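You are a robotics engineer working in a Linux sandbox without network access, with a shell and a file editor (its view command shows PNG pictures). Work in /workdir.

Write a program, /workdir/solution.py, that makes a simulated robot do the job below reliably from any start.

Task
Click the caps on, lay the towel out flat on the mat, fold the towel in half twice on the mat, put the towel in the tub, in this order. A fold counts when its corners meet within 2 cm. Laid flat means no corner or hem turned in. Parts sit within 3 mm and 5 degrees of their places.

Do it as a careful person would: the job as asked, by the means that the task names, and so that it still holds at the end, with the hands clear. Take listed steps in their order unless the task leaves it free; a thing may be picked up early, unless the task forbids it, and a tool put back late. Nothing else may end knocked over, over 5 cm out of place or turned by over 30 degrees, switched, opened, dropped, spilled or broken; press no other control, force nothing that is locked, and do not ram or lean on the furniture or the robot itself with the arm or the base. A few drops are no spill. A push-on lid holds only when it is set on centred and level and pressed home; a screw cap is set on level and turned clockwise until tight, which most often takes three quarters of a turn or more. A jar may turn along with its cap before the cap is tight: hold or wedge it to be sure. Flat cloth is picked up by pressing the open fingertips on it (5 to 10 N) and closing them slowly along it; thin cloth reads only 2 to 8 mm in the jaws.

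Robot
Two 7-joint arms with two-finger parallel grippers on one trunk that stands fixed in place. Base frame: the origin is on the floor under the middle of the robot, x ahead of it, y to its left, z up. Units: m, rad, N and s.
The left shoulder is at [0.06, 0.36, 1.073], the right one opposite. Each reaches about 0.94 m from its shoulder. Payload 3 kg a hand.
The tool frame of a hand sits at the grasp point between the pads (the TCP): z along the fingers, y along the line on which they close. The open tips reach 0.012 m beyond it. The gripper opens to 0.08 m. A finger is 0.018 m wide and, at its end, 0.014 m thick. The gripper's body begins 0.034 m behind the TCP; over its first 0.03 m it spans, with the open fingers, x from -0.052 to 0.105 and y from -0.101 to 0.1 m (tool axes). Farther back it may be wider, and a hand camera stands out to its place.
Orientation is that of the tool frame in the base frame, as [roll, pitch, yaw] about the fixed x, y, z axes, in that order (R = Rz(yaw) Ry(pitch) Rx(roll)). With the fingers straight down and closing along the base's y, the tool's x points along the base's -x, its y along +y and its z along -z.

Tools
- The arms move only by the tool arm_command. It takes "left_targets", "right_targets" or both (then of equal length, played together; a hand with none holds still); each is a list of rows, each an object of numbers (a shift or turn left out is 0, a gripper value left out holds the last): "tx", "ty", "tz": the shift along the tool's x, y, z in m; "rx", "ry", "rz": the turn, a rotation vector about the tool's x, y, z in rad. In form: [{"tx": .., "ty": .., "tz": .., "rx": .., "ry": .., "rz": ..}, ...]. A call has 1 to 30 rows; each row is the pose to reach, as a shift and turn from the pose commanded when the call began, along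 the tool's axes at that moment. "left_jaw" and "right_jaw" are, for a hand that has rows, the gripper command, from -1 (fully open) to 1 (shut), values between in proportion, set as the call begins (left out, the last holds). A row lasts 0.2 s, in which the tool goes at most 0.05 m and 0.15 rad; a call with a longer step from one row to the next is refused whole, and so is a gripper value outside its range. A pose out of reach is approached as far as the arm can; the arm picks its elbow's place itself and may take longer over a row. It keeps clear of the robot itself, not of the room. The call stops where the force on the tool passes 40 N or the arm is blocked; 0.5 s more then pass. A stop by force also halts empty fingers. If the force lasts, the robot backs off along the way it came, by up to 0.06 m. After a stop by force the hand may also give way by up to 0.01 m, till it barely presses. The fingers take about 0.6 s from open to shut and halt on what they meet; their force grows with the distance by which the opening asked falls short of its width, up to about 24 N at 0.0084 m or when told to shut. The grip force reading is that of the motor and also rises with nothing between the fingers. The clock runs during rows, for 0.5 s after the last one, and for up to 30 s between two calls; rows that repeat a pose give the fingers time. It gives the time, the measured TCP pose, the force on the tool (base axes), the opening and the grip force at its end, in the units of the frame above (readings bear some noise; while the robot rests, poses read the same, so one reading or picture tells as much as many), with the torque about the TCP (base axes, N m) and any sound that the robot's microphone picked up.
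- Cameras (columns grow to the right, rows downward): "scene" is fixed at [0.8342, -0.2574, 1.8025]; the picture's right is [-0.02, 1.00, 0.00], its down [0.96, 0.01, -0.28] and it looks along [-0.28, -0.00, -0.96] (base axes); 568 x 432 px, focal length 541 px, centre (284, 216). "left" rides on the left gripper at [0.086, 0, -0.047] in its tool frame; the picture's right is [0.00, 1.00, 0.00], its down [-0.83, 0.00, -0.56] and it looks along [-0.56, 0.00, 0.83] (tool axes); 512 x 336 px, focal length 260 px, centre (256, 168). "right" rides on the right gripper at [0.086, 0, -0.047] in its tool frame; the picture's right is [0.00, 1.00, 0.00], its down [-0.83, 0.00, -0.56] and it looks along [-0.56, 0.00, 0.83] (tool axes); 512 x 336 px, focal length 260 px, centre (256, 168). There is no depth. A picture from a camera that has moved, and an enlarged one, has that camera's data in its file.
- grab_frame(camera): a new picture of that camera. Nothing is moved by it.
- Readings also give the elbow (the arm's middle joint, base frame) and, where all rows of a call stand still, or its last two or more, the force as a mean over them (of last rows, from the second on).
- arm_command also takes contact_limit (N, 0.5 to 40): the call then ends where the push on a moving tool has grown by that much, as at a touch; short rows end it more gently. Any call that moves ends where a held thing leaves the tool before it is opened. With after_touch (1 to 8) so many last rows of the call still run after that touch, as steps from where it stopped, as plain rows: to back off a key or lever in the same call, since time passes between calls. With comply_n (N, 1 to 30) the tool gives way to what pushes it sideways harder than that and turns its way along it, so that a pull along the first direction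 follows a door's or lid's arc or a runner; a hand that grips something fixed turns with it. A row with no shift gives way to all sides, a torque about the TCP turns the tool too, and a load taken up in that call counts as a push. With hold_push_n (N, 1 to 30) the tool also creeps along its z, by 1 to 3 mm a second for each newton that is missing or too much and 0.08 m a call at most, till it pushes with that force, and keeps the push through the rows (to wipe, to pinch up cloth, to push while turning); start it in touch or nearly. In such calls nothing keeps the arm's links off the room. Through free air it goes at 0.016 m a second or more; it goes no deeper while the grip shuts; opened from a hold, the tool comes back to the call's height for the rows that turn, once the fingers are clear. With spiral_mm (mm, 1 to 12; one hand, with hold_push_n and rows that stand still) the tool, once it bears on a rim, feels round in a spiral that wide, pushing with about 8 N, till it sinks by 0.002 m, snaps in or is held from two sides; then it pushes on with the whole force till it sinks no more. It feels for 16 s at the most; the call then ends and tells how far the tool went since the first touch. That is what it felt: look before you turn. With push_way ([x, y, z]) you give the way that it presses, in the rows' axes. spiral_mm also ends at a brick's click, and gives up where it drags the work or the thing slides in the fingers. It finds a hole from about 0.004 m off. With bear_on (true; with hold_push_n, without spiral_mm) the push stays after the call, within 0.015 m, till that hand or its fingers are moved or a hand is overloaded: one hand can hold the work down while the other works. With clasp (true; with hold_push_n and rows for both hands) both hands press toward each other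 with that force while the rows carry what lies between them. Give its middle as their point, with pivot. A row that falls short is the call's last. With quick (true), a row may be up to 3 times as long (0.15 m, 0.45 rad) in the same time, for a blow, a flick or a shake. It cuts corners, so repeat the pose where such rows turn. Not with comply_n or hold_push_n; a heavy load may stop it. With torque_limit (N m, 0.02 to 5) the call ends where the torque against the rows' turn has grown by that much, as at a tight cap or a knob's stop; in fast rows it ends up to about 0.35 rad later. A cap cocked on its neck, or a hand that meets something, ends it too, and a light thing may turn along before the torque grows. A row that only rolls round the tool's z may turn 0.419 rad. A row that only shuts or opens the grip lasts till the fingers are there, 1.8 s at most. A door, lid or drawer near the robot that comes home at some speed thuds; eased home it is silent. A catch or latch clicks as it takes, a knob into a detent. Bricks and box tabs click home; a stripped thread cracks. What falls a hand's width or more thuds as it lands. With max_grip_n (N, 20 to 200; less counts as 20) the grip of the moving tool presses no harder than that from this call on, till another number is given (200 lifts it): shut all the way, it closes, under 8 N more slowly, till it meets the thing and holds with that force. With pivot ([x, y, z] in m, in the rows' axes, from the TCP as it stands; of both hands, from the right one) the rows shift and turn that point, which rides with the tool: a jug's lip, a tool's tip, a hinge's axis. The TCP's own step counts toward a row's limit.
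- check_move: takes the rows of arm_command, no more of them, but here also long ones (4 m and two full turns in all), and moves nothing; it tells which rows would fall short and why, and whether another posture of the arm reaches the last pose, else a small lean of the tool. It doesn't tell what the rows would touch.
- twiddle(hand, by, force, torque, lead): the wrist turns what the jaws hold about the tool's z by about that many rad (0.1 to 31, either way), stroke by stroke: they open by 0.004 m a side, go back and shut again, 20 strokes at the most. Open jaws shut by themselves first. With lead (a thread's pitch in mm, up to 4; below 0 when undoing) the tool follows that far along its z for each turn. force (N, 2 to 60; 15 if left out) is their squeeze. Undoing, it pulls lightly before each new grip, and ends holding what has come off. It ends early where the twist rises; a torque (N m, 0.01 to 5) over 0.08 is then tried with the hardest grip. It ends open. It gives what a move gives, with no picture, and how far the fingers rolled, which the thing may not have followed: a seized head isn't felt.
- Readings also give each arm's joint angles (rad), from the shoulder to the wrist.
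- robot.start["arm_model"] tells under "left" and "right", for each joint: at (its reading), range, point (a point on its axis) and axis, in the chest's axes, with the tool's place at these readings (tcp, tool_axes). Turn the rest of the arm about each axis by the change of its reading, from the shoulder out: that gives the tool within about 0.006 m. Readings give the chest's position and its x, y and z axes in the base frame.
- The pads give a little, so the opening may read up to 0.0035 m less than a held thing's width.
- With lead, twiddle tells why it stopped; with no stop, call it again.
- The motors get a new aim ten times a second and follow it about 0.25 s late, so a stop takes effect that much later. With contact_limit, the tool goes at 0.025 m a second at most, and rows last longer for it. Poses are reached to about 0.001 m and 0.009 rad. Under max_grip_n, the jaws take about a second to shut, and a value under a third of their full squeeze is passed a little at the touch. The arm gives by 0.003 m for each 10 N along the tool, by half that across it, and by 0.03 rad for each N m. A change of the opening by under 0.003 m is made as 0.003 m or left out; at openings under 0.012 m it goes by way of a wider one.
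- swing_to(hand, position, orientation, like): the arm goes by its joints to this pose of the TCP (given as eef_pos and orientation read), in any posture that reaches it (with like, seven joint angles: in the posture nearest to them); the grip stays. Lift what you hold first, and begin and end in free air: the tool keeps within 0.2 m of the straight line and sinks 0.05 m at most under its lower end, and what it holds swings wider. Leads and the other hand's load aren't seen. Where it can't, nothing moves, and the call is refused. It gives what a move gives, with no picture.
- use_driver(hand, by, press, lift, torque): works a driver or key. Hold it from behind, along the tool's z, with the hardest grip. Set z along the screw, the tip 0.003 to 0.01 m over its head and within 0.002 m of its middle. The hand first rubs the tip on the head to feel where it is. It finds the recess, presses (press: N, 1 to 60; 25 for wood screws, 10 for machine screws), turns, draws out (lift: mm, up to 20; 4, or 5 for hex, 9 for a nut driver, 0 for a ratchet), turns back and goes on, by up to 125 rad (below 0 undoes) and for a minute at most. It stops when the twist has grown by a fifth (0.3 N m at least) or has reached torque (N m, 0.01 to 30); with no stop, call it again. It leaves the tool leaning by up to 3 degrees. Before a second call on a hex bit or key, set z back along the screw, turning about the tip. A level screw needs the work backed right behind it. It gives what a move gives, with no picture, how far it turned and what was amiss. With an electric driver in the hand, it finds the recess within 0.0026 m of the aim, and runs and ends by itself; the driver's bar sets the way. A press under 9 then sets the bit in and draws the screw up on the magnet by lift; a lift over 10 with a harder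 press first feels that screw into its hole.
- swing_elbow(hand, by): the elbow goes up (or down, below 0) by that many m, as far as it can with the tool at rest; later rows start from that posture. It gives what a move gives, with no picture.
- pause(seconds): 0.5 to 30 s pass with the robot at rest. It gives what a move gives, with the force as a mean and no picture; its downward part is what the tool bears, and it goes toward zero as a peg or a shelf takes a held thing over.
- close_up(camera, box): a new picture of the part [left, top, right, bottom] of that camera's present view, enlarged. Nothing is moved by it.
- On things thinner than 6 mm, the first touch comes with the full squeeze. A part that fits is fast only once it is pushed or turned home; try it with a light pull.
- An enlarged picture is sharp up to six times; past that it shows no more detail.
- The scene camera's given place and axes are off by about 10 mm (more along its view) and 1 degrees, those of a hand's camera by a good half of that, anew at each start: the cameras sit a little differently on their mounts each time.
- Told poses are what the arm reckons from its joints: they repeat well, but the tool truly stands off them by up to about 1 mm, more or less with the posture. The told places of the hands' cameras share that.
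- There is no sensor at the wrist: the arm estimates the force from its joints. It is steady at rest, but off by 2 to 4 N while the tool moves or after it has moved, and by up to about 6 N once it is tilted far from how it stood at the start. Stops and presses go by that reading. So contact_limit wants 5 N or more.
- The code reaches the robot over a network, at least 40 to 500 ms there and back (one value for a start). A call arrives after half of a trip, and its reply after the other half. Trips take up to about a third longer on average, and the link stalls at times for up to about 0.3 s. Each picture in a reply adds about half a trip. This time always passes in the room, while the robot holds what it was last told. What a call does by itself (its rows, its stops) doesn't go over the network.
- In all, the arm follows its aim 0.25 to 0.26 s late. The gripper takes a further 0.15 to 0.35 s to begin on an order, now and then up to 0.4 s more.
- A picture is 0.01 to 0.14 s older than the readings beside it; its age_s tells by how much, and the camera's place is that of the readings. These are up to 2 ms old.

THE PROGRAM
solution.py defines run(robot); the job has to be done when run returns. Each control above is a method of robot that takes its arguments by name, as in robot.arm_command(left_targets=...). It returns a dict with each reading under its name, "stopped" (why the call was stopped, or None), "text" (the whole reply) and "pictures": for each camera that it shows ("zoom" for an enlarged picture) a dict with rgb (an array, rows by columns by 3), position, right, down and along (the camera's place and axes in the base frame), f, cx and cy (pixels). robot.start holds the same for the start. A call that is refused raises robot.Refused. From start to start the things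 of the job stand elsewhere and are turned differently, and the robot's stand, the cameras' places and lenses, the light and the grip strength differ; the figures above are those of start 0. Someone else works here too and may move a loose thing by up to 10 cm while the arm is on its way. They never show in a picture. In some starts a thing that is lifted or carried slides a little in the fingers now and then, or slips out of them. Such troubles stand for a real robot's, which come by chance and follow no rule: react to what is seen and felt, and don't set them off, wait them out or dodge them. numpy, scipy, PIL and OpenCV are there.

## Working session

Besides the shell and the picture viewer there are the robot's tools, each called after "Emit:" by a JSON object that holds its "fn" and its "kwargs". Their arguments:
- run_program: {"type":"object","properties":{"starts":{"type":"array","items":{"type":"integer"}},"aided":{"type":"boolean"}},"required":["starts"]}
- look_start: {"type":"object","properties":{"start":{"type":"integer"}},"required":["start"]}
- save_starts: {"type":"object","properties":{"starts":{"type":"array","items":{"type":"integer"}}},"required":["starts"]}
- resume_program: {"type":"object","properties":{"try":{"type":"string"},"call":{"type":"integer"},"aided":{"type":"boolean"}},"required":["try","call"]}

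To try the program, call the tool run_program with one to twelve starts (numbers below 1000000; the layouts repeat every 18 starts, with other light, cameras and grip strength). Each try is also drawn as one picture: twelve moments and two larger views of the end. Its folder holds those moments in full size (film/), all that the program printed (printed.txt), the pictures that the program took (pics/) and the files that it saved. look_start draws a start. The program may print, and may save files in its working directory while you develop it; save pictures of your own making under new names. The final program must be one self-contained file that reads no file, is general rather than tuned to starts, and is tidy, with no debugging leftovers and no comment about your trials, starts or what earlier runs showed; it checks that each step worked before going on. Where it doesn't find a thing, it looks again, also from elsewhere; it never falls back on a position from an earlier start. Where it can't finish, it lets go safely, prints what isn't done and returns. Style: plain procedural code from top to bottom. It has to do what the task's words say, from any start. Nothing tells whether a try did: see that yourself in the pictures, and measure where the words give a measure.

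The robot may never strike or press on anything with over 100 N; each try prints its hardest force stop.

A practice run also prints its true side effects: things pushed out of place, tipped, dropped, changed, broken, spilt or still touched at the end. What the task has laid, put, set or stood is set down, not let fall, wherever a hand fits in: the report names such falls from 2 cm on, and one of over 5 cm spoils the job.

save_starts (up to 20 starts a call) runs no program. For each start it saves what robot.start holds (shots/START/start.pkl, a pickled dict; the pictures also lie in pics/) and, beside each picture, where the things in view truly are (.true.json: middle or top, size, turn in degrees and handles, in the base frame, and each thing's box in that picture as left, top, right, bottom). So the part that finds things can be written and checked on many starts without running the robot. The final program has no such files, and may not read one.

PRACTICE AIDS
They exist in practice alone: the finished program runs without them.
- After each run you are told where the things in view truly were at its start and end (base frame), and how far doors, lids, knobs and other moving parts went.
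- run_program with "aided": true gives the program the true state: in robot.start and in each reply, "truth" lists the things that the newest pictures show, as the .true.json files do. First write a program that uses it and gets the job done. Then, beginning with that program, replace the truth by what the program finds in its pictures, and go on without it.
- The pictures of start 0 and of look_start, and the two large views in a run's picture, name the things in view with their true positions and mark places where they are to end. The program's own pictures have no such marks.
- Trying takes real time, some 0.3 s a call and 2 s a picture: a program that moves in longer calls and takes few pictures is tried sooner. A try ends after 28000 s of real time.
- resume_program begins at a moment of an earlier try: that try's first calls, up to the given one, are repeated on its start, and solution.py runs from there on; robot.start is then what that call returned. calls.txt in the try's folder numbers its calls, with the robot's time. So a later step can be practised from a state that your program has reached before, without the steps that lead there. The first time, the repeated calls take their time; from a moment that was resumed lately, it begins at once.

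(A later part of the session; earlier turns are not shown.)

```bash
cd /workdir; cat src/d_fold.py
```

```text
# ---------------------------------------------------------------- folding

LEAN = 0.34                     # hands that work close together lean toward each other by this much
DRAG = 0.175                    # how far the hands go to draw the doubled towel out on the mat


def see_folded():
    """The outline of the folded towel, seen from straight above."""
    park("left")
    poses = np.array([looking("right", W.towel - [0.03, 0.0], yaw, 0.32, 0.05) for yaw in (np.pi, 0.0)])
    travel("right", poses[np.argmax(room("right", poses, 0.08) > 0.02)], 0.08)
    outline, whole = towel_in([towel_view("right")])
    return outline if whole else see_towel()


def size_of(outline):
    """The short and the long side of the smallest oblong round an outline, and the part of it that is filled."""
    short, long = sorted(cv2.minAreaRect(np.float32(outline))[1])
    return short, long, cover_of(outline) * TOWEL_SIDE ** 2 / (short * long)


def draw_back(height):
    """Lift both hands straight up, and then further up and apart, and open them."""
    here = {side: pose_of(side) for side in SIDES}
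    move({side: [raised(pose, height), within_reach(side, pose + pose_at(0.04 * unit(pose[:2] - here[OTHER[side]][:2]), height + 0.04))]
          for side, pose in here.items()}, step=0.02)
    set_jaws(SIDES, 0.05, 1)


def lay_doubled(ways, hung=4, gap=0.03):
    """Hang the towel by its crease (with the first poses), lay it down and open the fingers; tells whether that worked."""
    if not carry({side: way[1:hung] for side, way in ways.items()}, step=0.025, rest=2):
        return False
    meet('hung')
    if not carry({side: way[hung:] for side, way in ways.items()}, step=0.02):
        return False
    meet('laid')
    set_jaws(SIDES, gap, max_grip_n=200)
    return True


def first_fold_ways(grips, last):
    """From grips on both side hems up till the halves hang together (at the fourth pose), and down away from the robot."""
    left, right = (grips[side].pose[:2] for side in SIDES)
    middle, half, angle = (left + right) / 2, np.linalg.norm(left - right) / 2, wrap(heading(left - right) - np.pi / 2)
    first = last - [DRAG, 0.0]
    steps = [(middle, TOUCH + 0.06, 0), (middle, TOUCH + 0.13, 0), (first, TOUCH + 0.165, 1)]
    steps += [(xy, z, 1) for xy, z, _ in laying(first, last, 0.145)]
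    return {side: [grip.pose] + [holding_pose(side, xy - INWARD[side] * half * toward(np.pi / 2 + angle * (1 - part)),
                                              z + grip.pose[2] - TOUCH, grip.pose[3] - part * angle, (1 - part) * grip.pose[4:])
                                 for xy, z, part in steps]
            for side, grip in grips.items()}


def strip_x():
    """Where both hands have room to work on the middle of the doubled towel."""
    return max(W.mat[0] - 0.08, 0.46)


def strip_places():
    """Places where the hands can end the first fold with the towel clear of the manifold and within the left hand's reach."""
    middle, yaw, boxes = W.things["manifold"]
    turn = Rotation.from_rotvec([0, 0, yaw]).as_matrix()
    for spare, x, y in itertools.product((0.004, -0.02), strip_x() + np.array([0.06, 0.08, 0.1]),
                                         np.clip(W.mat[1] + [0.0, 0.016, 0.028], -0.33, W.mat[1] + 0.028)):
        edge = np.linspace([x - DRAG, y - 0.146, TABLE], [x + 0.02, y - 0.146, TABLE], 20) - [*middle, 0]
        if box_gap(edge @ turn, np.zeros(20), boxes) > spare:
            yield np.array([x, y])


def centre_on_hem(side, grip):
    """Shift a grip along its closing line, half way to the towel's middle as the camera of the hand above it sees that."""
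    view, along, reach = look(side), left_of(toward(grip.pose[3])), np.arange(-0.17, 0.17, 0.0005)
    pixels = project(view, np.c_[grip.pose[:2] + np.outer(reach, along), np.full(len(reach), MAT_TOP + 0.001)])
    cloth = reach[cv2.remap(np.float32(red(view)), np.float32(pixels[None]), None, cv2.INTER_LINEAR)[0] > 0.5]
    say('chord', side[0], len(cloth) and ((cloth[-1] - cloth[0]) * 1000, (cloth[-1] + cloth[0]) * 500 * np.sign(along[0])))
    if len(cloth) and 0.28 < cloth[-1] - cloth[0] < 0.305:
        grip.pose[:2] += (cloth[0] + cloth[-1]) / 4 * along
    true_offset(side, grip)


def first_fold(ends):
    """Lift the towel by the middle of its side hems and lay it down doubled; tells whether the hands did so."""
    for inset in (0.02, 0.035, 0.05):
        options = {side: hem_grips(side, (near + far) / 2 + inset * INWARD[side] * left_of(along), along)
                   for side, (near, far) in ends.items() for along in [unit(far - near)]}
        plan = plan_hands(options, strip_places(), first_fold_ways)
        say('fold plan', [len(o) for o in options.values()], plan and ([g.pose[3:] for g in plan[0].values()], plan[1]['right'], plan[2] - W.mat))
        if plan:
            break
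    else:
        return False
    grips, tucks, last = plan
    go_above(grips, tucks, 0.12)
    for side, grip in grips.items():
        centre_on_hem(side, grip)
    if not pinch_ridges(grips):
        let_go(*SIDES)
        return False
    W.towel = last - [0.06, 0.0]
    if not lay_doubled(first_fold_ways(grips, last)):
        return False
    move({side: pose_of(side) + pose_at((0.035, 0.0), 0.0) for side in SIDES}, step=0.015)      # tips the crease over
    draw_back(0.04)
    return True


def abreast(steps):
    """Ways of the hands, leaning toward each other, for steps of middle, height, span and the left one's bearing."""
    return {side: np.array([within_reach(side, pose_at(xy, z + 0.002, in_yaw_range(side, xy, heading(inward)), LEAN * inward))
                            for middle, z, span, angle in steps
                            for inward in [INWARD[side] * toward(angle)] for xy in [middle - inward * span / 2]])
            for side in SIDES}


def roomiest(choices):
    """The first of several pairs of ways on which the arms have room, or else the roomiest, and the elbows' tucks for it."""
    tried = []
    for ways in choices:
        for tucks in ((-0.06, -0.06), (-0.1, 0.0), (0.0, 0.0), (0.0, -0.1)):
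            tucks = dict(zip(SIDES, tucks))
            tried.append((way_room(ways, {side: posture(side, ways[side][0], tucks[side])[0][0] for side in SIDES}), ways, tucks))
            if tried[-1][0] > 0.002:
                say('room', len(tried), tried[-1][0])
                return ways, tucks
    say('NO ROOM', max(t[0] for t in tried))
    return max(tried, key=lambda choice: choice[0])[1:]


def second_fold_ways(near, far):
    """Ways from grips on the middle of the strip's hems and of its crease up (to the fourth pose), and down to the left."""
    span, angle = np.linalg.norm(near - far), heading(far - near) + np.pi
    middle = (near + far) / 2
    for x, back, end in itertools.product(strip_x() + np.array([0.0, -0.03, 0.03]), (0.125, 0.1, 0.075), (0.1, 0.078, 0.056)):
        first, last = np.array([x, middle[1] - back]), np.array([x, W.mat[1] + end])
        steps = [(middle, TOUCH + z, span, angle) for z in (0.0, 0.06, 0.13)] + [(first, TOUCH + 0.155, span, np.pi)]
        yield abreast(steps + [(xy, z, span, np.pi) for xy, z, _ in laying(first, last, 0.133)])


def hems_in(view, xy, ahead):
    """Where the lower hem lies, along a line through a point, and how far it sticks out from under the upper one."""
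    along, found = np.arange(-0.025, 0.04, 0.00025), []
    for aside in np.linspace(-0.028, 0.028, 9):
        pixels = project(view, np.c_[xy + aside * left_of(ahead) + np.outer(along, ahead), np.full(len(along), MAT_TOP + 0.002)])
        is_red, light = (cv2.remap(np.float32(image), np.float32(pixels[None]), None, cv2.INTER_LINEAR)[0]
                         for image in (red(view), channels(view)[1]))
        first = np.argmax(np.convolve(is_red, np.ones(8) / 8)[7:] > 0.9)
        dark = light[first:] < 0.7 * np.median(light[first:])
        bands = np.flatnonzero(dark[1:] & ~dark[:-1])
        found.append((along[first], 0.00025 * min([band for band in bands if band > 12], default=0)))
    lower, bare = np.transpose(found)
    return xy + np.median(lower) * ahead, np.percentile(bare, 25)


def bare_lower_hem(hem, ahead, overhang):
    """Push the middle of the upper hem back till the fingertips can bear on the lower one; returns where to pinch."""
    pose = within_reach("left", pose_at(hem, TOUCH + 0.002, heading(ahead), LEAN * ahead))
    park("right")
    travel("left", pose, RIDGE, 0.85, -0.06, 0.035)
    for attempt in range(4):
        view = close_look("left", [[*(hem + (x, y)), MAT_TOP] for x in (-0.04, 0.04) for y in (-0.04, 0.04)], 2)
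        lower, bare = hems_in(view, hem, ahead)
        hem_dump(view); say('hems', (lower - hem) @ ahead, bare, overhang); meet('hems')
        if bare > 0.0075 or attempt == 3:
            return lower + max(0.007, bare - 0.0035) * ahead
        push = pose_at((max(0.013 - bare, 0.008) + (0.0 if bare or attempt else overhang)) * ahead, 0.0)
        presses = pose + [pose_at(lower - hem + (bare + inset) * ahead, 0.0) for inset in (0.035, 0.027, 0.02, 0.014)]
        press = presses[np.maximum(posture("left", presses + push)[1], 0.0008).argmin()]
        move({"left": raised(press, 0.02)})
        bear_down({"left": press}, 0.0005)
        move({"left": pose_of("left") + push}, step=0.004)
        move({"left": [raised(pose_of("left"), 0.02), raised(pose, 0.035)]}, step=0.03)


def second_fold():
    """Pinch both layers of the strip across its middle and lay it down doubled again; tells whether the hands did so."""
    outline = see_folded()
    short, long, filled = size_of(outline)
    snap('strip', W.view, outline); say('STRIP', short, long, filled); meet('FOLD1'); dump('strip', outline)
    if not (0.135 < short < 0.159 and 0.275 < long < 0.315 and filled > 0.92):
        return False
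    ends = named(frame_of(outline))
    middle, ahead = np.mean([*ends.values()], (0, 1)), -left_of(unit(ends["left"].mean(0) - ends["right"].mean(0)))
    middle = middle - 0.005 * left_of(ahead)       # the half that comes to lie below falls short by about twice that
    across = (outline - middle)[abs((outline - middle) @ left_of(ahead)) < 0.04] @ ahead
    hem, crease = np.median(across[across < 0]), np.median(across[across > 0])
    near = bare_lower_hem(middle + hem * ahead, ahead, np.clip(2 * (crease - hem - 0.148), 0.0, 0.012))
    ways, tucks = roomiest(second_fold_ways(near, middle + (crease - 0.008) * ahead))
    grips = {side: SimpleNamespace(pose=way[0], gap=RIDGE) for side, way in ways.items()}
    go_above(grips, tucks)
    true_offset2(grips)
    if not pinch_ridges(grips, 0.002, "left"):
        let_go(*SIDES)
        return False
    W.towel = (ways["left"][-1, :2] + ways["right"][-1, :2]) / 2 - [0.0, 0.06]
    if not lay_doubled(ways):
        return False
    say('release', *[pose_of(side)[:2] - W.mat for side in SIDES])
    draw_back(0.04)
    return True


# ---------------------------------------------------------------- into the tub

IN_TUB = TABLE + 0.008          # height of the folded towel in the tub
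# How the hands bring the hanging towel over the tub's rim: how far beyond the tub's middle, and how high.
TUB_WAY = ((-0.045, 0.19), (-0.045, 0.148), (-0.085, 0.146), (-0.04, 0.127), (-0.005, 0.095), (0.03, 0.05), (0.05, 0.022),
           (0.06, 0.012))


def tub_ways(near, far):
    """Ways from grips on the last crease up above the tub (to the fourth pose), and over its rim down into it."""
    tub, yaw, _ = W.things["tub"]
    span, angle, onward = np.linalg.norm(near - far), heading(far - near) + np.pi, toward(yaw + np.pi / 2)
    steps = [((near + far) / 2, TOUCH + z, span, angle) for z in (0.0, 0.08, 0.19)]
    return abreast(steps + [(tub + y * onward, TOUCH + z, span, np.pi + yaw) for y, z in TUB_WAY])


def gather_crease(poses, tucks, outward):
    """Set one finger of each hand on the folded towel and draw its crease up against it with the other."""
    steps = [(gap, {side: pose + pose_at(0.375 * gap * outward, 0.001, 0.0, -0.1 * outward) for side, pose in poses.items()})
             for gap in (0.038, 0.026, 0.014)]
    widest, first = steps[0]
    go_above({side: SimpleNamespace(pose=pose, gap=widest) for side, pose in first.items()}, tucks)
    bear_down(first, 0.0)
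    for gap, step in steps[1:]:
        if move(step, gaps=dict.fromkeys(SIDES, gap), rest=1):
            move(step, gaps=dict.fromkeys(SIDES, gap), rest=1)
    set_jaws(SIDES, 0.0, max_grip_n=20)
    show('scooped', 'left'); show('scooped', 'right'); meet('scooped')
    return 0.0028 < opening("left") < 0.009 and 0.0028 < opening("right") < 0.015


def put_in_tub(outline):
    """Take the folded towel by both ends of its last crease and lay it into the tub; tells whether the hands did so."""
    for inset in (0.008, 0.005, 0.007, 0.004):
        near, far = named(frame_of(outline))["left"]
        ahead = unit(far - near)
        outward = left_of(ahead)
        near, far = near - 0.024 * outward, far - 0.024 * outward
        see_tub()
        ways, tucks = roomiest(tub_ways(near + inset * ahead, far - other * ahead) for other in (0.011, 0.007))
        if gather_crease({side: way[0] for side, way in ways.items()}, tucks, outward):
            if not lay_doubled(ways, 6, 0.02):
                return False
            W.towel = W.things["tub"][0]
            draw_back(0.07)
            return True
        set_jaws(SIDES, 0.03)
        draw_back(0.04)
        outline = see_folded()
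        snap('regrip', W.view, outline); meet('REGRIP')
    return False


def see_in_tub():
    """Look into the tub from straight above; returns the outline of the towel if it lies in there, still folded."""
    park("right")
    see_tub()
    tub, yaw, _ = W.things["tub"]
    poses = np.array([looking("left", tub, turn, 0.34, 0.0) for turn in (-np.pi, -np.pi / 2, 0.0)])
    travel("left", poses[np.argmax(room("left", poses, 0.08) > 0.02)], 0.08)
    W.view = look("left")
    outline, _ = towel_in([bench_map(W.view, red(W.view), IN_TUB)])
    if outline is None:
        return None
    short, long, filled = size_of(outline)
    inside = abs((outline - tub) @ np.array([toward(yaw), toward(yaw + np.pi / 2)]).T).max() < 0.105
    snap('tub', W.view, outline); say('TUB', short, long, filled, inside); meet('TUB'); dump('TUB', outline)
    return outline if inside and short > 0.125 and long < 0.175 and filled > 0.86 else None


def top_shortfall(view, near, far):
    """How far the top layer ends short of a side of the folded towel, at some places along it: a step in brightness tells."""
    inward, reach, found = left_of(unit(far - near)), np.arange(-0.012, 0.045, 0.0005), []
    for part in np.linspace(0.15, 0.55, 5):
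        places = near + np.linspace(part - 0.04, part + 0.04, 12)[:, None, None] * (far - near) + np.outer(reach, inward)
        pixels = np.float32(project(view, np.concatenate([places, np.full_like(places[..., :1], IN_TUB)], -1)))
        is_red, light = (cv2.remap(np.float32(image), pixels, None, cv2.INTER_LINEAR).mean(0) for image in (red(view), channels(view)[0]))
        light = np.log(light[np.argmax(is_red > 0.9):] + 1)
        steps = light[14:68] - light[8:62] if len(light) >= 68 else np.zeros(1)
        found.append(0.0005 * (steps.argmax() + 12) if steps.max() > 0.03 else 0.0)
    say('shortfall', np.array(found) * 1000)
    return np.median(found)


def even_out():
    """Slide the top layer of the towel in the tub back to the others' edge; tells whether the towel lies there folded."""
    for attempt in range(3):
        outline = see_in_tub()
        if outline is None:
            return False
        near, far = named(frame_of(outline))["right"]
        short, inward = top_shortfall(W.view, near, far), left_of(unit(far - near))
        xy = near + 0.4 * (far - near) + (short + 0.04) * inward
        if short < 0.008 or attempt == 2 or not stroke({"left": presses_at("left", xy, (0.002 - short) * inward, 0.006)}, 0.0015):
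            return True


# ---------------------------------------------------------------- the job

PATIENCE = 1500                 # seconds for the towel
ONE_ROUND = 300                 # and for one more round of spreading and folding it


def fold_and_stow(ends):
    """Fold the flat towel twice and put it in the tub; tells whether all of that turned out well."""
    W.done = 2
    if not (first_fold(ends) and second_fold()):
        return False
    outline = see_folded()
    short, long, filled = size_of(outline)
    snap('packet', W.view, outline); say('PACKET', short, long, filled); meet('FOLD2'); dump('FOLD2', outline); keep()
    spare = 0.01 * (W.now["t"] > W.deadline - ONE_ROUND)
    if not (short > 0.135 - spare and long < 0.156 + spare and filled > 0.925 - 4 * spare):
        return False
    W.done = 3
    return put_in_tub(outline) and even_out()


def do_the_towel():
    """Spread the towel, fold it and put it away; where that turns out badly, shake it out and begin again."""
    see_tub()
    W.towel = W.head = W.mat + [0.12, 0.33]
    last = None
    while not fold_and_stow(spread_towel(last)):
        say('FAILED')
        if W.now["t"] > W.deadline - ONE_ROUND / 2:
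            raise Unfinished("the towel did not come to lie neatly")
        W.done, last = 1, "one"
        shake_out()


def clear_hands():
    """Put down what the hands still hold and take them out of the way."""
    full = [side for side in SIDES if 0.0011 < opening(side) < 0.023]
    if W.mat is not None:
        if full:
            put_down(full)
        park("right", "left")


def run(robot):
    steps = ("click the caps on", "lay the towel out flat", "fold it twice", "put it in the tub")
    begin(robot)
    try:
        find_mat()
        cap_the_ports()
        W.done, W.deadline = 1, W.now["t"] + PATIENCE
        do_the_towel()
        W.done = len(steps)
    except (Unfinished, robot.Refused) as trouble:
        print(f"Stopped: {trouble}.")
    try:
        clear_hands()
    except robot.Refused as refusal:
        print(f"The hands could not be taken away: {refusal}.")
    print("The job is done." if W.done == len(steps) else f"Not done: {', '.join(steps[W.done:])}.")
```

```bash
cd /workdir; sed -n 1,400p src/c_cloth.py
```

```text
# ---------------------------------------------------------------- seeing the towel and the tub

CELL = 0.001
TOWEL_SIDE = 0.29
DIAGONAL = 0.415
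TUB_RIM = 0.79
TUB = np.array([[-0.1, 0.1, -0.1, -0.094, TUB_RIM], [-0.1, 0.1, 0.094, 0.1, TUB_RIM],
                [-0.1, -0.094, -0.1, 0.1, TUB_RIM], [0.094, 0.1, -0.1, 0.1, TUB_RIM]])


def red(view):
    """Where a picture shows the red of the towel."""
    r, g, b = channels(view)
    return (r - g > 0.28 * r + 4) & (g - b < 0.3 * (r - b) + 4)


def unhidden(view):
    """The pixels of a picture taken just now that no arm hides."""
    free = np.ones(view.rgb.shape[:2], np.uint8)
    for side in SIDES:
        centres, radii = arm_balls(side, joints_of(side)[None], opening(side))
        own = slice(-6, None) if side == view.camera else slice(None)
        for centre, radius in zip(centres[0, own], radii[own]):
            depth = (centre - view.eye) @ view.axes[:, 2]
            if depth > radius + 0.01:
                size = view.f * (radius * 1.3 + (0.003 if side == view.camera else 0.012)) / depth
                cv2.circle(free, np.int32(project(view, centre)), int(size), 0, -1)
    return free


def bench_map(view, mask, z=MAT_TOP + 0.002):
    """A mask laid onto the bench: 1 where it holds, -1 where it does not, 0 where the bench is not seen."""
    plane = from_above(view, np.float32(mask * 2.0 - 1) * unhidden(view), W.mat + [-0.3, -0.3], (0.62, 0.86), z, CELL)
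    return np.sign(plane)


def towel_in(maps, near=None):
    """The outline (anticlockwise) of the towel, or of its part near a point, in maps of the bench, and whether all of it was seen."""
    cloth = np.uint8((np.max(maps, 0) > 0) & (np.min(maps, 0) >= 0))
    cloth[515:, :220] = 0       # the filter bell is red as well
    found = contours_of(cv2.morphologyEx(cloth, cv2.MORPH_OPEN, np.ones((3, 3))), 3000 if near is None else 300)
    if not found:
        return None, False
    if near is not None:
        found.sort(key=lambda cells: np.linalg.norm(W.mat - 0.3 + cells[:, ::-1] * CELL - near, axis=1).min())
    unseen = cv2.dilate(np.uint8(~np.any(maps, 0)), np.ones((7, 7)))
    ring = np.vstack([found[0], found[0][:1]])[:, ::-1] * CELL
    way = np.r_[0, np.cumsum(np.linalg.norm(np.diff(ring, axis=0), axis=1))]
    ring = np.stack([np.interp(np.arange(0, way[-1], CELL), way, column) for column in ring.T], 1)
    if cv2.contourArea(np.float32(ring), True) < 0:
        ring = ring[::-1]
    return W.mat + [-0.3, -0.3] + ring, not unseen[found[0][:, 1], found[0][:, 0]].any()


def corners_of(outline):
    """The points of an outline, each with its way inward and how much it is like a flat corner (0 to 1)."""
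    count = len(outline)
    ahead, behind = (np.roll(outline, way * 22, 0) - outline for way in (-1, 1))
    angles = np.arctan2(ahead[:, 0] * behind[:, 1] - ahead[:, 1] * behind[:, 0], (ahead * behind).sum(1)) % (2 * np.pi)
    corners = []
    for i in np.argsort(angles)[:np.sum(angles < 2.72)]:
        if all(abs(wrap(i - corner.index, count)) > 24 for corner in corners):
            (p, a, first), (q, b, second) = (line_through(outline[(i + way * np.arange(8, 45)) % count]) for way in (1, -1))
            blunt = np.hypot((outline[i] - p) @ left_of(a), (outline[i] - q) @ left_of(b))
            flaws = np.array([a @ b / 0.2, max(first, second) / 0.0028, blunt / 0.007])
            square = np.exp(-flaws @ flaws)
            inward = unit(a + b) if square > 0.2 else unit(ahead[i] + behind[i])
            corners.append(SimpleNamespace(index=i, xy=outline[i], inward=inward, angle=angles[i], square=square))
    return corners


def tucked_corners(outline):
    """Places where two hems head for a corner whose tip is turned under, the likeliest first."""
    count, found = len(outline), []
    runs = [line_through(outline[(i + np.arange(36)) % count]) for i in range(count)]
    for i, width in itertools.product(range(0, count, 2), range(24, 64, 4)):
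        before, after = runs[(i - 36) % count], runs[(i + width) % count]
        if left_of(before[1]) @ after[1] > 0.8:
            fold, inward = outline[(i + np.arange(2, width - 2)) % count], unit(after[1] - before[1])
            (middle, along, stray), tucked = line_through(fold), np.linalg.norm(fold - crossing(before, after), axis=1).min()
            flaws = np.array([before[1] @ after[1] / 0.3, max(before[2], after[2]) / 0.002, stray / 0.003, along @ inward / 0.5])
            if tucked > 0.008 and flaws @ flaws < 2.6 and is_smooth(middle, 0.035):
                found.append(SimpleNamespace(xy=middle, inward=unit(inward + left_of(along)), tucked=tucked, flaw=flaws @ flaws))
    return sorted(found, key=lambda corner: corner.flaw)


def line_through(points):
    """The middle and the direction of a run of points, and how far they stray from that line."""
    middle = points.mean(0)
    along = np.linalg.svd(points - middle, full_matrices=False)[2][0]
    return middle, along * np.sign(along @ (points[-1] - points[0])), abs((points - middle) @ left_of(along)).max()


def crossing(first, second):
    """The point where two lines meet."""
    (p, a, _), (q, b, _) = first, second
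    return p + a * ((q - p) @ left_of(b)) / (a @ left_of(b) + 1e-9)


def frame_of(outline):
    """The four points where the straight sides of a roughly oblong outline would meet, anticlockwise."""
    box = cv2.boxPoints(cv2.minAreaRect(np.float32(outline))).astype(float)
    box = box[np.argsort([heading(point - box.mean(0)) for point in box])]
    for reach in (0.02, 0.005):
        lines = []
        for a, b in zip(box, np.roll(box, -1, 0)):
            part = (outline - a) @ (b - a) / ((b - a) @ (b - a))
            near = (abs(part - 0.5) < 0.36) & (abs((outline - a) @ left_of(unit(b - a))) < reach)
            lines.append(line_through(outline[near] if near.sum() > 20 else np.array([a, b])))
        box = np.array([crossing(lines[i - 1], lines[i]) for i in range(4)])
    return box


def cover_of(outline):
    """The area within an outline, as a part of that of the flat towel."""
    return cv2.contourArea(np.float32(outline)) / TOWEL_SIDE ** 2


def towel_view(side):
    """The map of the towel in a new picture of a hand's camera; a wide view also tells if the manifold has been moved."""
    W.view, known = look(side), W.things["manifold"]
    if side == "right" and W.view.eye[2] > TABLE + 0.25:
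        find_ports(W.view)
        if np.linalg.norm(W.things["manifold"][0] - known[0]) < 0.012:
            W.things["manifold"] = known
    return bench_map(W.view, red(W.view))


def wrinkles_in(view, maps):
    """The points of the towel at which its shading changes sharply."""
    light = np.log(from_above(view, channels(view)[0], W.mat + [-0.3, -0.3], (0.62, 0.86), MAT_TOP + 0.002, CELL) + 1)
    inner = cv2.erode(np.uint8((maps[-1] > 0) & (np.min(maps, 0) >= 0)), np.ones((9, 9))) > 0
    return W.mat - 0.3 + CELL * np.argwhere(inner & (np.hypot(*np.gradient(cv2.GaussianBlur(light, (0, 0), 0.8))) > 0.03))


def is_smooth(xy, radius):
    return np.sum(np.linalg.norm(W.wrinkles - xy, axis=1) < radius) < 25


def see_towel():
    """Look at the towel from two places or more, beginning where it was left; returns its outline."""
    maps = []
    for turn in range(8):
        held = holds_cloth("left")
        side = "left" if W.towel[1] > W.mat[1] + 0.25 and not held else "right"
        aim = np.clip(W.towel + [0.02, 0.08 * (-1) ** turn], W.mat - [0.2, 0.15], W.mat + [0.15, 0.03 if held else 0.36])
        park(OTHER[side])
        travel(side, looking(side, aim, 0.0, 0.40 + 0.02 * (turn // 2), 0.3), 0.08)
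        maps.append(towel_view(side))
        outline, whole = towel_in(maps)
        if outline is None:
            W.towel, maps = W.mat + [(0.1, 0.35), (0.0, 0.0), (-0.1, 0.3)][turn % 3], []
            continue
        W.towel = (outline.min(0) + outline.max(0)) / 2
        if held or len(maps) > (1 if whole else 3):
            W.wrinkles = wrinkles_in(W.view, maps)
            return outline
    raise Unfinished("the towel was not found")


def tub_in(view):
    """The tub's middle and turn, from the outline that its rim and its base make in a picture, or None."""
    r, g, b = channels(view)
    for pixels in contours_of((b - r > 0.25 * b + 4) & (b - g > 0.12 * b), 2000):
        levels = np.stack([on_plane(view, pixels[::3], z) for z in (TUB_RIM, TABLE)])

        def misfit(x):
            return abs((levels - x[:2]) @ np.array([toward(x[2]), left_of(toward(x[2]))]).T).max(2).min(0) - 0.1

        middle, _, degrees = cv2.minAreaRect(np.float32(levels[0]))
        fit = least_squares(misfit, [*middle, np.radians(degrees)], loss="cauchy", f_scale=0.003)
        if np.mean(abs(fit.fun) < 0.005) > 0.6:
            return fit.x[:2], wrap(fit.x[2], np.pi / 2)
    return None


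def see_tub():
    """Look for the tub, first from where the left hand parks; returns how far it has moved."""
    for aim in (None, (-0.1, 0.35), (0.1, 0.35), (-0.1, 0.15)):
        if aim:
            travel("left", looking("left", W.mat + aim, -np.pi / 2, 0.45, 0.5))
        else:
            park("left")
        tub = tub_in(look("left"))
        if tub:
            before, W.things["tub"] = W.things.get("tub", tub)[0], (*tub, TUB)
            say('tub', tub[0] - W.mat, tub[1], [np.array(t['centre'][:2]) - W.mat for t in thing('tub') if 'centre' in t])
            park("left")
            return np.linalg.norm(tub[0] - before)
    raise Unfinished("the tub was not found")


# ---------------------------------------------------------------- handling cloth

TOUCH = MAT_TOP + TIP + 0.0015  # height of the TCP with the fingertips on one layer of cloth
BITE = 0.017                    # how far from a corner's tip the fingers take it
RIDGE = 0.047                   # the opening with which they pinch up an even ridge


def middle_yaw(side, xy):
    """The turn of the hand at a place that leaves the wrist as far to go either way."""
    return heading(xy - SHOULDER[side][:2]) + 0.78 * INWARD[side]


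def in_yaw_range(side, xy, yaw):
    """The same turn of the hand, as the angle that the wrist can make at a place."""
    return middle_yaw(side, xy) + wrap(yaw - middle_yaw(side, xy))


def holding_pose(side, xy, z, yaw, lean=(0.0, 0.0)):
    """A pose for a hand with cloth in it, turned and leaned as the arm needs to get there."""
    yaw = np.clip(yaw, middle_yaw(side, xy) - 2.45, middle_yaw(side, xy) + 2.45)
    return within_reach(side, pose_at(xy, z, yaw, lean))


def low_poses(side, xy, closing, turns, gap, shifts=((0.0, 0.0),), rise=0.0):
    """Poses with the fingertips on the cloth that close about along a direction and have room to shift, the best first."""
    poses, costs = [], []
    for turn, half, lean in itertools.product(turns, (0.5, -0.5), (0.0, 0.1, -0.1, 0.2, -0.2, 0.4, -0.4, 0.6, -0.6, -0.8)):
        yaw = in_yaw_range(side, xy, heading(closing) + turn + half * np.pi)
        poses.append(pose_at(xy - 0.004 * lean * toward(yaw), TOUCH + rise + 0.005 * abs(lean), yaw, lean * toward(yaw)))
        costs.append(0.012 * abs(turn) + 0.008 * abs(lean) + 0.001 * abs(yaw - middle_yaw(side, xy)))
    space = np.min([room(side, poses + pose_at(shift, 0), gap) for shift in shifts], 0)
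    best = []
    for i in np.argsort(costs - np.minimum(space, 0.006)):
        if space[i] > 0.001 and all(abs(poses[i][3] - pose[3]) > 0.1 for pose in best):
            best.append(poses[i])
    return best


def grips_at(side, corner, bite=BITE):
    """Ways to pinch a corner, the best first: a sharp one across its tip, any from its tip inward."""
    xy, grips = corner.xy + bite * corner.inward, []
    if corner.angle < 1.95:
        gap = min(0.08, 2 * (bite + 0.009) * np.tan(max(corner.angle, 1.4) / 2) + 0.01)
        grips += [SimpleNamespace(pose=pose, gap=gap, across=True, corner=corner)
                  for pose in low_poses(side, xy, left_of(corner.inward), (0.0, 0.2, -0.2, 0.4, -0.4), gap)]
    if not grips or corner.square < 0.2:
        grips += [SimpleNamespace(pose=pose, gap=2 * bite + 0.012, across=False, corner=corner)
                  for pose in low_poses(side, xy, corner.inward, (0.0, 0.35, -0.35, 0.7, -0.7), 2 * bite + 0.012)]
    return grips


def top_grips(side, corner):
    """Ways to pinch only the uppermost layer near a corner, the best first."""
    poses = low_poses(side, corner.xy + 0.05 * corner.inward, corner.inward, (0.0, 0.4, -0.4, 0.8, -0.8, 1.57), 0.048, rise=0.004)
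    return [SimpleNamespace(pose=pose, gap=0.048, across=False, corner=corner) for pose in poses]


def hem_grips(side, xy, along):
    """Ways to pinch up a ridge across a hem, the best first."""
    return [SimpleNamespace(pose=pose, gap=RIDGE, corner=None) for pose in low_poses(side, xy, along, (0.0,), RIDGE)]


def touch_down(poses, force):
    """Lower the fingertips until they bear on what lies at poses ({side: pose}), and press with about that force."""
    for side, pose in poses.items():
        for limit in (5, 8):
            move({side: raised(pose, -0.008)}, step=0.003, contact_limit=limit)
            if pose_of(side)[2] < pose[2] + 0.0025:
                break
    move({side: raised(pose_of(side), -0.0003 * force) for side in poses})


def bear_down(poses, depth=0.0015):
    """Lower the fingertips a little below poses ({side: pose}); the arm's give makes the force."""
    move({side: raised(pose, 0.006) for side, pose in poses.items()}, step=0.01)
    for less in (0.0, 0.0004, 0.0008):
        if not move({side: raised(pose, less - depth) for side, pose in poses.items()}, step=0.004):
            break


def slide_to(aims, depth):
    """Draw fingertips that bear on the cloth to aims ({side: pose}); after a stop by force they bear down again."""
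    ways = {side: np.r_[aim[:2], pose_of(side)[2], aim[3:]] for side, aim in aims.items()}
    for less in (0.0, 0.0003, 0.0006, 0.0009):
        if not move(ways, step=0.004):
            break
        lows = {side: raised(aim, less - depth) for side, aim in aims.items()}
        ways = {side: [np.r_[pose_of(side)[:2], low[2:]], low] for side, low in lows.items()}


def set_jaws(sides, gap, rows=2, **options):
    """Bring the fingers to an opening; a stop by force halts them, so they are told again."""
    for _ in range(3):
        if not stand(sides, rows, gap, **options)["stopped"]:
            break


def pinch_ridges(grips, depth=0.0025, doubled=None):
    """With the hands above their grips ({side: grip}), pinch up the flat cloth; tells whether all of them hold it.

    The hand named by `doubled` has to get two layers.
    """
    move({side: raised(grip.pose, 0.02) for side, grip in grips.items()}, gaps=dict.fromkeys(grips, RIDGE), rest=2)
    for deeper in (0.0, 0.001, 0.002):
        bear_down({side: grip.pose for side, grip in grips.items()}, depth + deeper)
        set_jaws(grips, 0.0, max_grip_n=20)
        for side in grips: show('ridge %.1f' % (1000 * (depth + deeper)), side)
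        grips = {side: grip for side, grip in grips.items()
                 if not holds_cloth(side) or (side == doubled and opening(side) < 0.0028)}
        if not grips:
            return True
        set_jaws(grips, RIDGE, 3)
    move({side: raised(grip.pose, 0.04) for side, grip in grips.items()})
    return False


def pinch(side, grip, tuck=0.0):
    """Press the open fingertips down at a corner or a hem and close them; tells whether they hold cloth."""
    corner = grip.corner
    travel(side, grip.pose, grip.gap, 0.86, tuck, 0.05)
    if corner is None:
        return pinch_ridges({side: grip})
    for deeper in (0.0, 0.004, 0.008):
        outline, _ = towel_in([towel_view(side)], corner.xy)
        if outline is None or np.linalg.norm(outline - corner.xy, axis=1).min() > 0.03:
            return False
        shifts = [seen.xy - corner.xy for seen in corners_of(outline) if seen.inward @ corner.inward > 0.7]
        shift = min([shift for shift in shifts if np.linalg.norm(shift) < 0.025] or [np.zeros(2)], key=np.linalg.norm)
        aims = grip.pose + np.outer([1.0, 0.6, 0.3, 0.0], [*(shift + deeper * corner.inward), 0, 0, 0, 0])
        aim = aims[np.argmax(room(side, aims, grip.gap, tuck=tuck) > -0.002)]
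        move({side: raised(aim, 0.012)}, gaps={side: grip.gap + 2.5 * deeper})
        if grip.across and deeper < 0.008:
            touch_down({side: aim}, 0)
            set_jaws([side], 0.0, 3, max_grip_n=20)
        else:
            touch_down({side: aim}, 6)
            stand([side], 3, 0.0, hold_push_n=7, push_way=(-measured(side)[1][2]).tolist(), max_grip_n=20)
        show('pinch %s %s %d lean%.1f' % ('X' if grip.across else 'R', (shift * 1000).round(), deeper * 1000, np.linalg.norm(aim[4:])), side)
        if opening(side) > 0.004:
            stand([side], 3, 0.0)
        if holds_cloth(side):
            grip.pose, W.twist[side] = aim, heading(corner.inward) - aim[3]
            W.at_tip[side] = np.linalg.norm(aim[:2] - corner.xy - shift) < 0.035
            move({side: raised(aim, 0.006)})
            return True
        move({side: raised(grip.pose, 0.05)}, gaps={side: grip.gap})
    return False


def let_go(*sides):
    set_jaws(sides, 0.04)
    move({side: raised(pose_of(side), 0.04) for side in sides}, step=0.03)


def plan_hands(options, styles, ways_of):
    """One of each hand's grips, the elbows' tucks and the first style for which the arms have room, or None."""
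    choices, resting = [], {side: joints_of(side) for side in SIDES}
    ranks = sorted(itertools.product(*(range(len(grips)) for grips in options.values())), key=sum)
    for choice, tucks in itertools.product(ranks, ({"left": 0.0, "right": 0.0}, {"left": 0.0, "right": 0.12})):
        grips = {side: options[side][i] for side, i in zip(options, choice)}
        starts = {side: posture(side, grip.pose, tucks[side])[0][0] for side, grip in grips.items()}
        if room_between({**resting, **starts})[0] > 0.005:
            choices.append((grips, tucks, starts))
        if len(choices) == 8:
            break
    for style in styles:
        for grips, tucks, starts in choices:
            if way_room(ways_of(grips, style), starts) > 0.001:
                return grips, tucks, style
    return None


def go_above(grips, tucks, above=0.035):
    """Take the hands to just above their grips ({side: grip}), the left one first."""
    if "left" in grips:
        park("right")
    for side, grip in grips.items():
        travel(side, grip.pose, grip.gap, 0.85, tucks[side], above)


def presses_at(side, xy, shift, rise=0.0):
    """Ways to press on the cloth with the fingers shut and to shift it."""
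    poses = low_poses(side, xy, left_of(shift), (0.0, 0.4, -0.4, 0.8, -0.8, 1.2, -1.2, 1.57), 0.0, [(0.0, 0.0), shift], rise)
    return [SimpleNamespace(pose=pose, gap=0.0, shift=pose_at(shift, 0.0)) for pose in poses]


def spreads_at(side, xy, shift, out):
    """Ways to spread a corner between the fingertips, shift it, and spread it again further out."""
    poses = low_poses(side, xy, left_of(out), (0.0, 0.2, -0.2, 0.4, -0.4), 0.04, [(0.0, 0.0), shift, shift + out])
    return [SimpleNamespace(pose=pose, gap=0.016, shift=pose_at(shift, 0.0), out=pose_at(out, 0.0)) for pose in poses]


def stroke(options, depth):
    """Press or spread the cloth with hands ({side: ways to do it}) and shift it; tells whether they could."""
    plan = plan_hands(options, [None], lambda grips, _: {side: [grip.pose, grip.pose + grip.shift] for side, grip in grips.items()})
    if plan is None:
        say('NO STROKE', [len(o) for o in options.values()])
        return False
    grips, tucks, _ = plan
    spreading = {side: grip for side, grip in grips.items() if grip.gap}
    go_above(grips, tucks)
    bear_down({side: grip.pose for side, grip in grips.items()}, depth)
    if spreading:
        set_jaws(spreading, 0.04, max_grip_n=20)
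    slide_to({side: grip.pose + grip.shift for side, grip in grips.items()}, depth)
    say('stroke', *['%s y%.1f l%.1f g%d s%d F%s' % (side[0], g.pose[3], np.linalg.norm(g.pose[4:]), 1000 * g.gap, 1000 * np.linalg.norm(g.shift), np.round(W.now[side + '_contact_force'])) for side, g in grips.items()])
```

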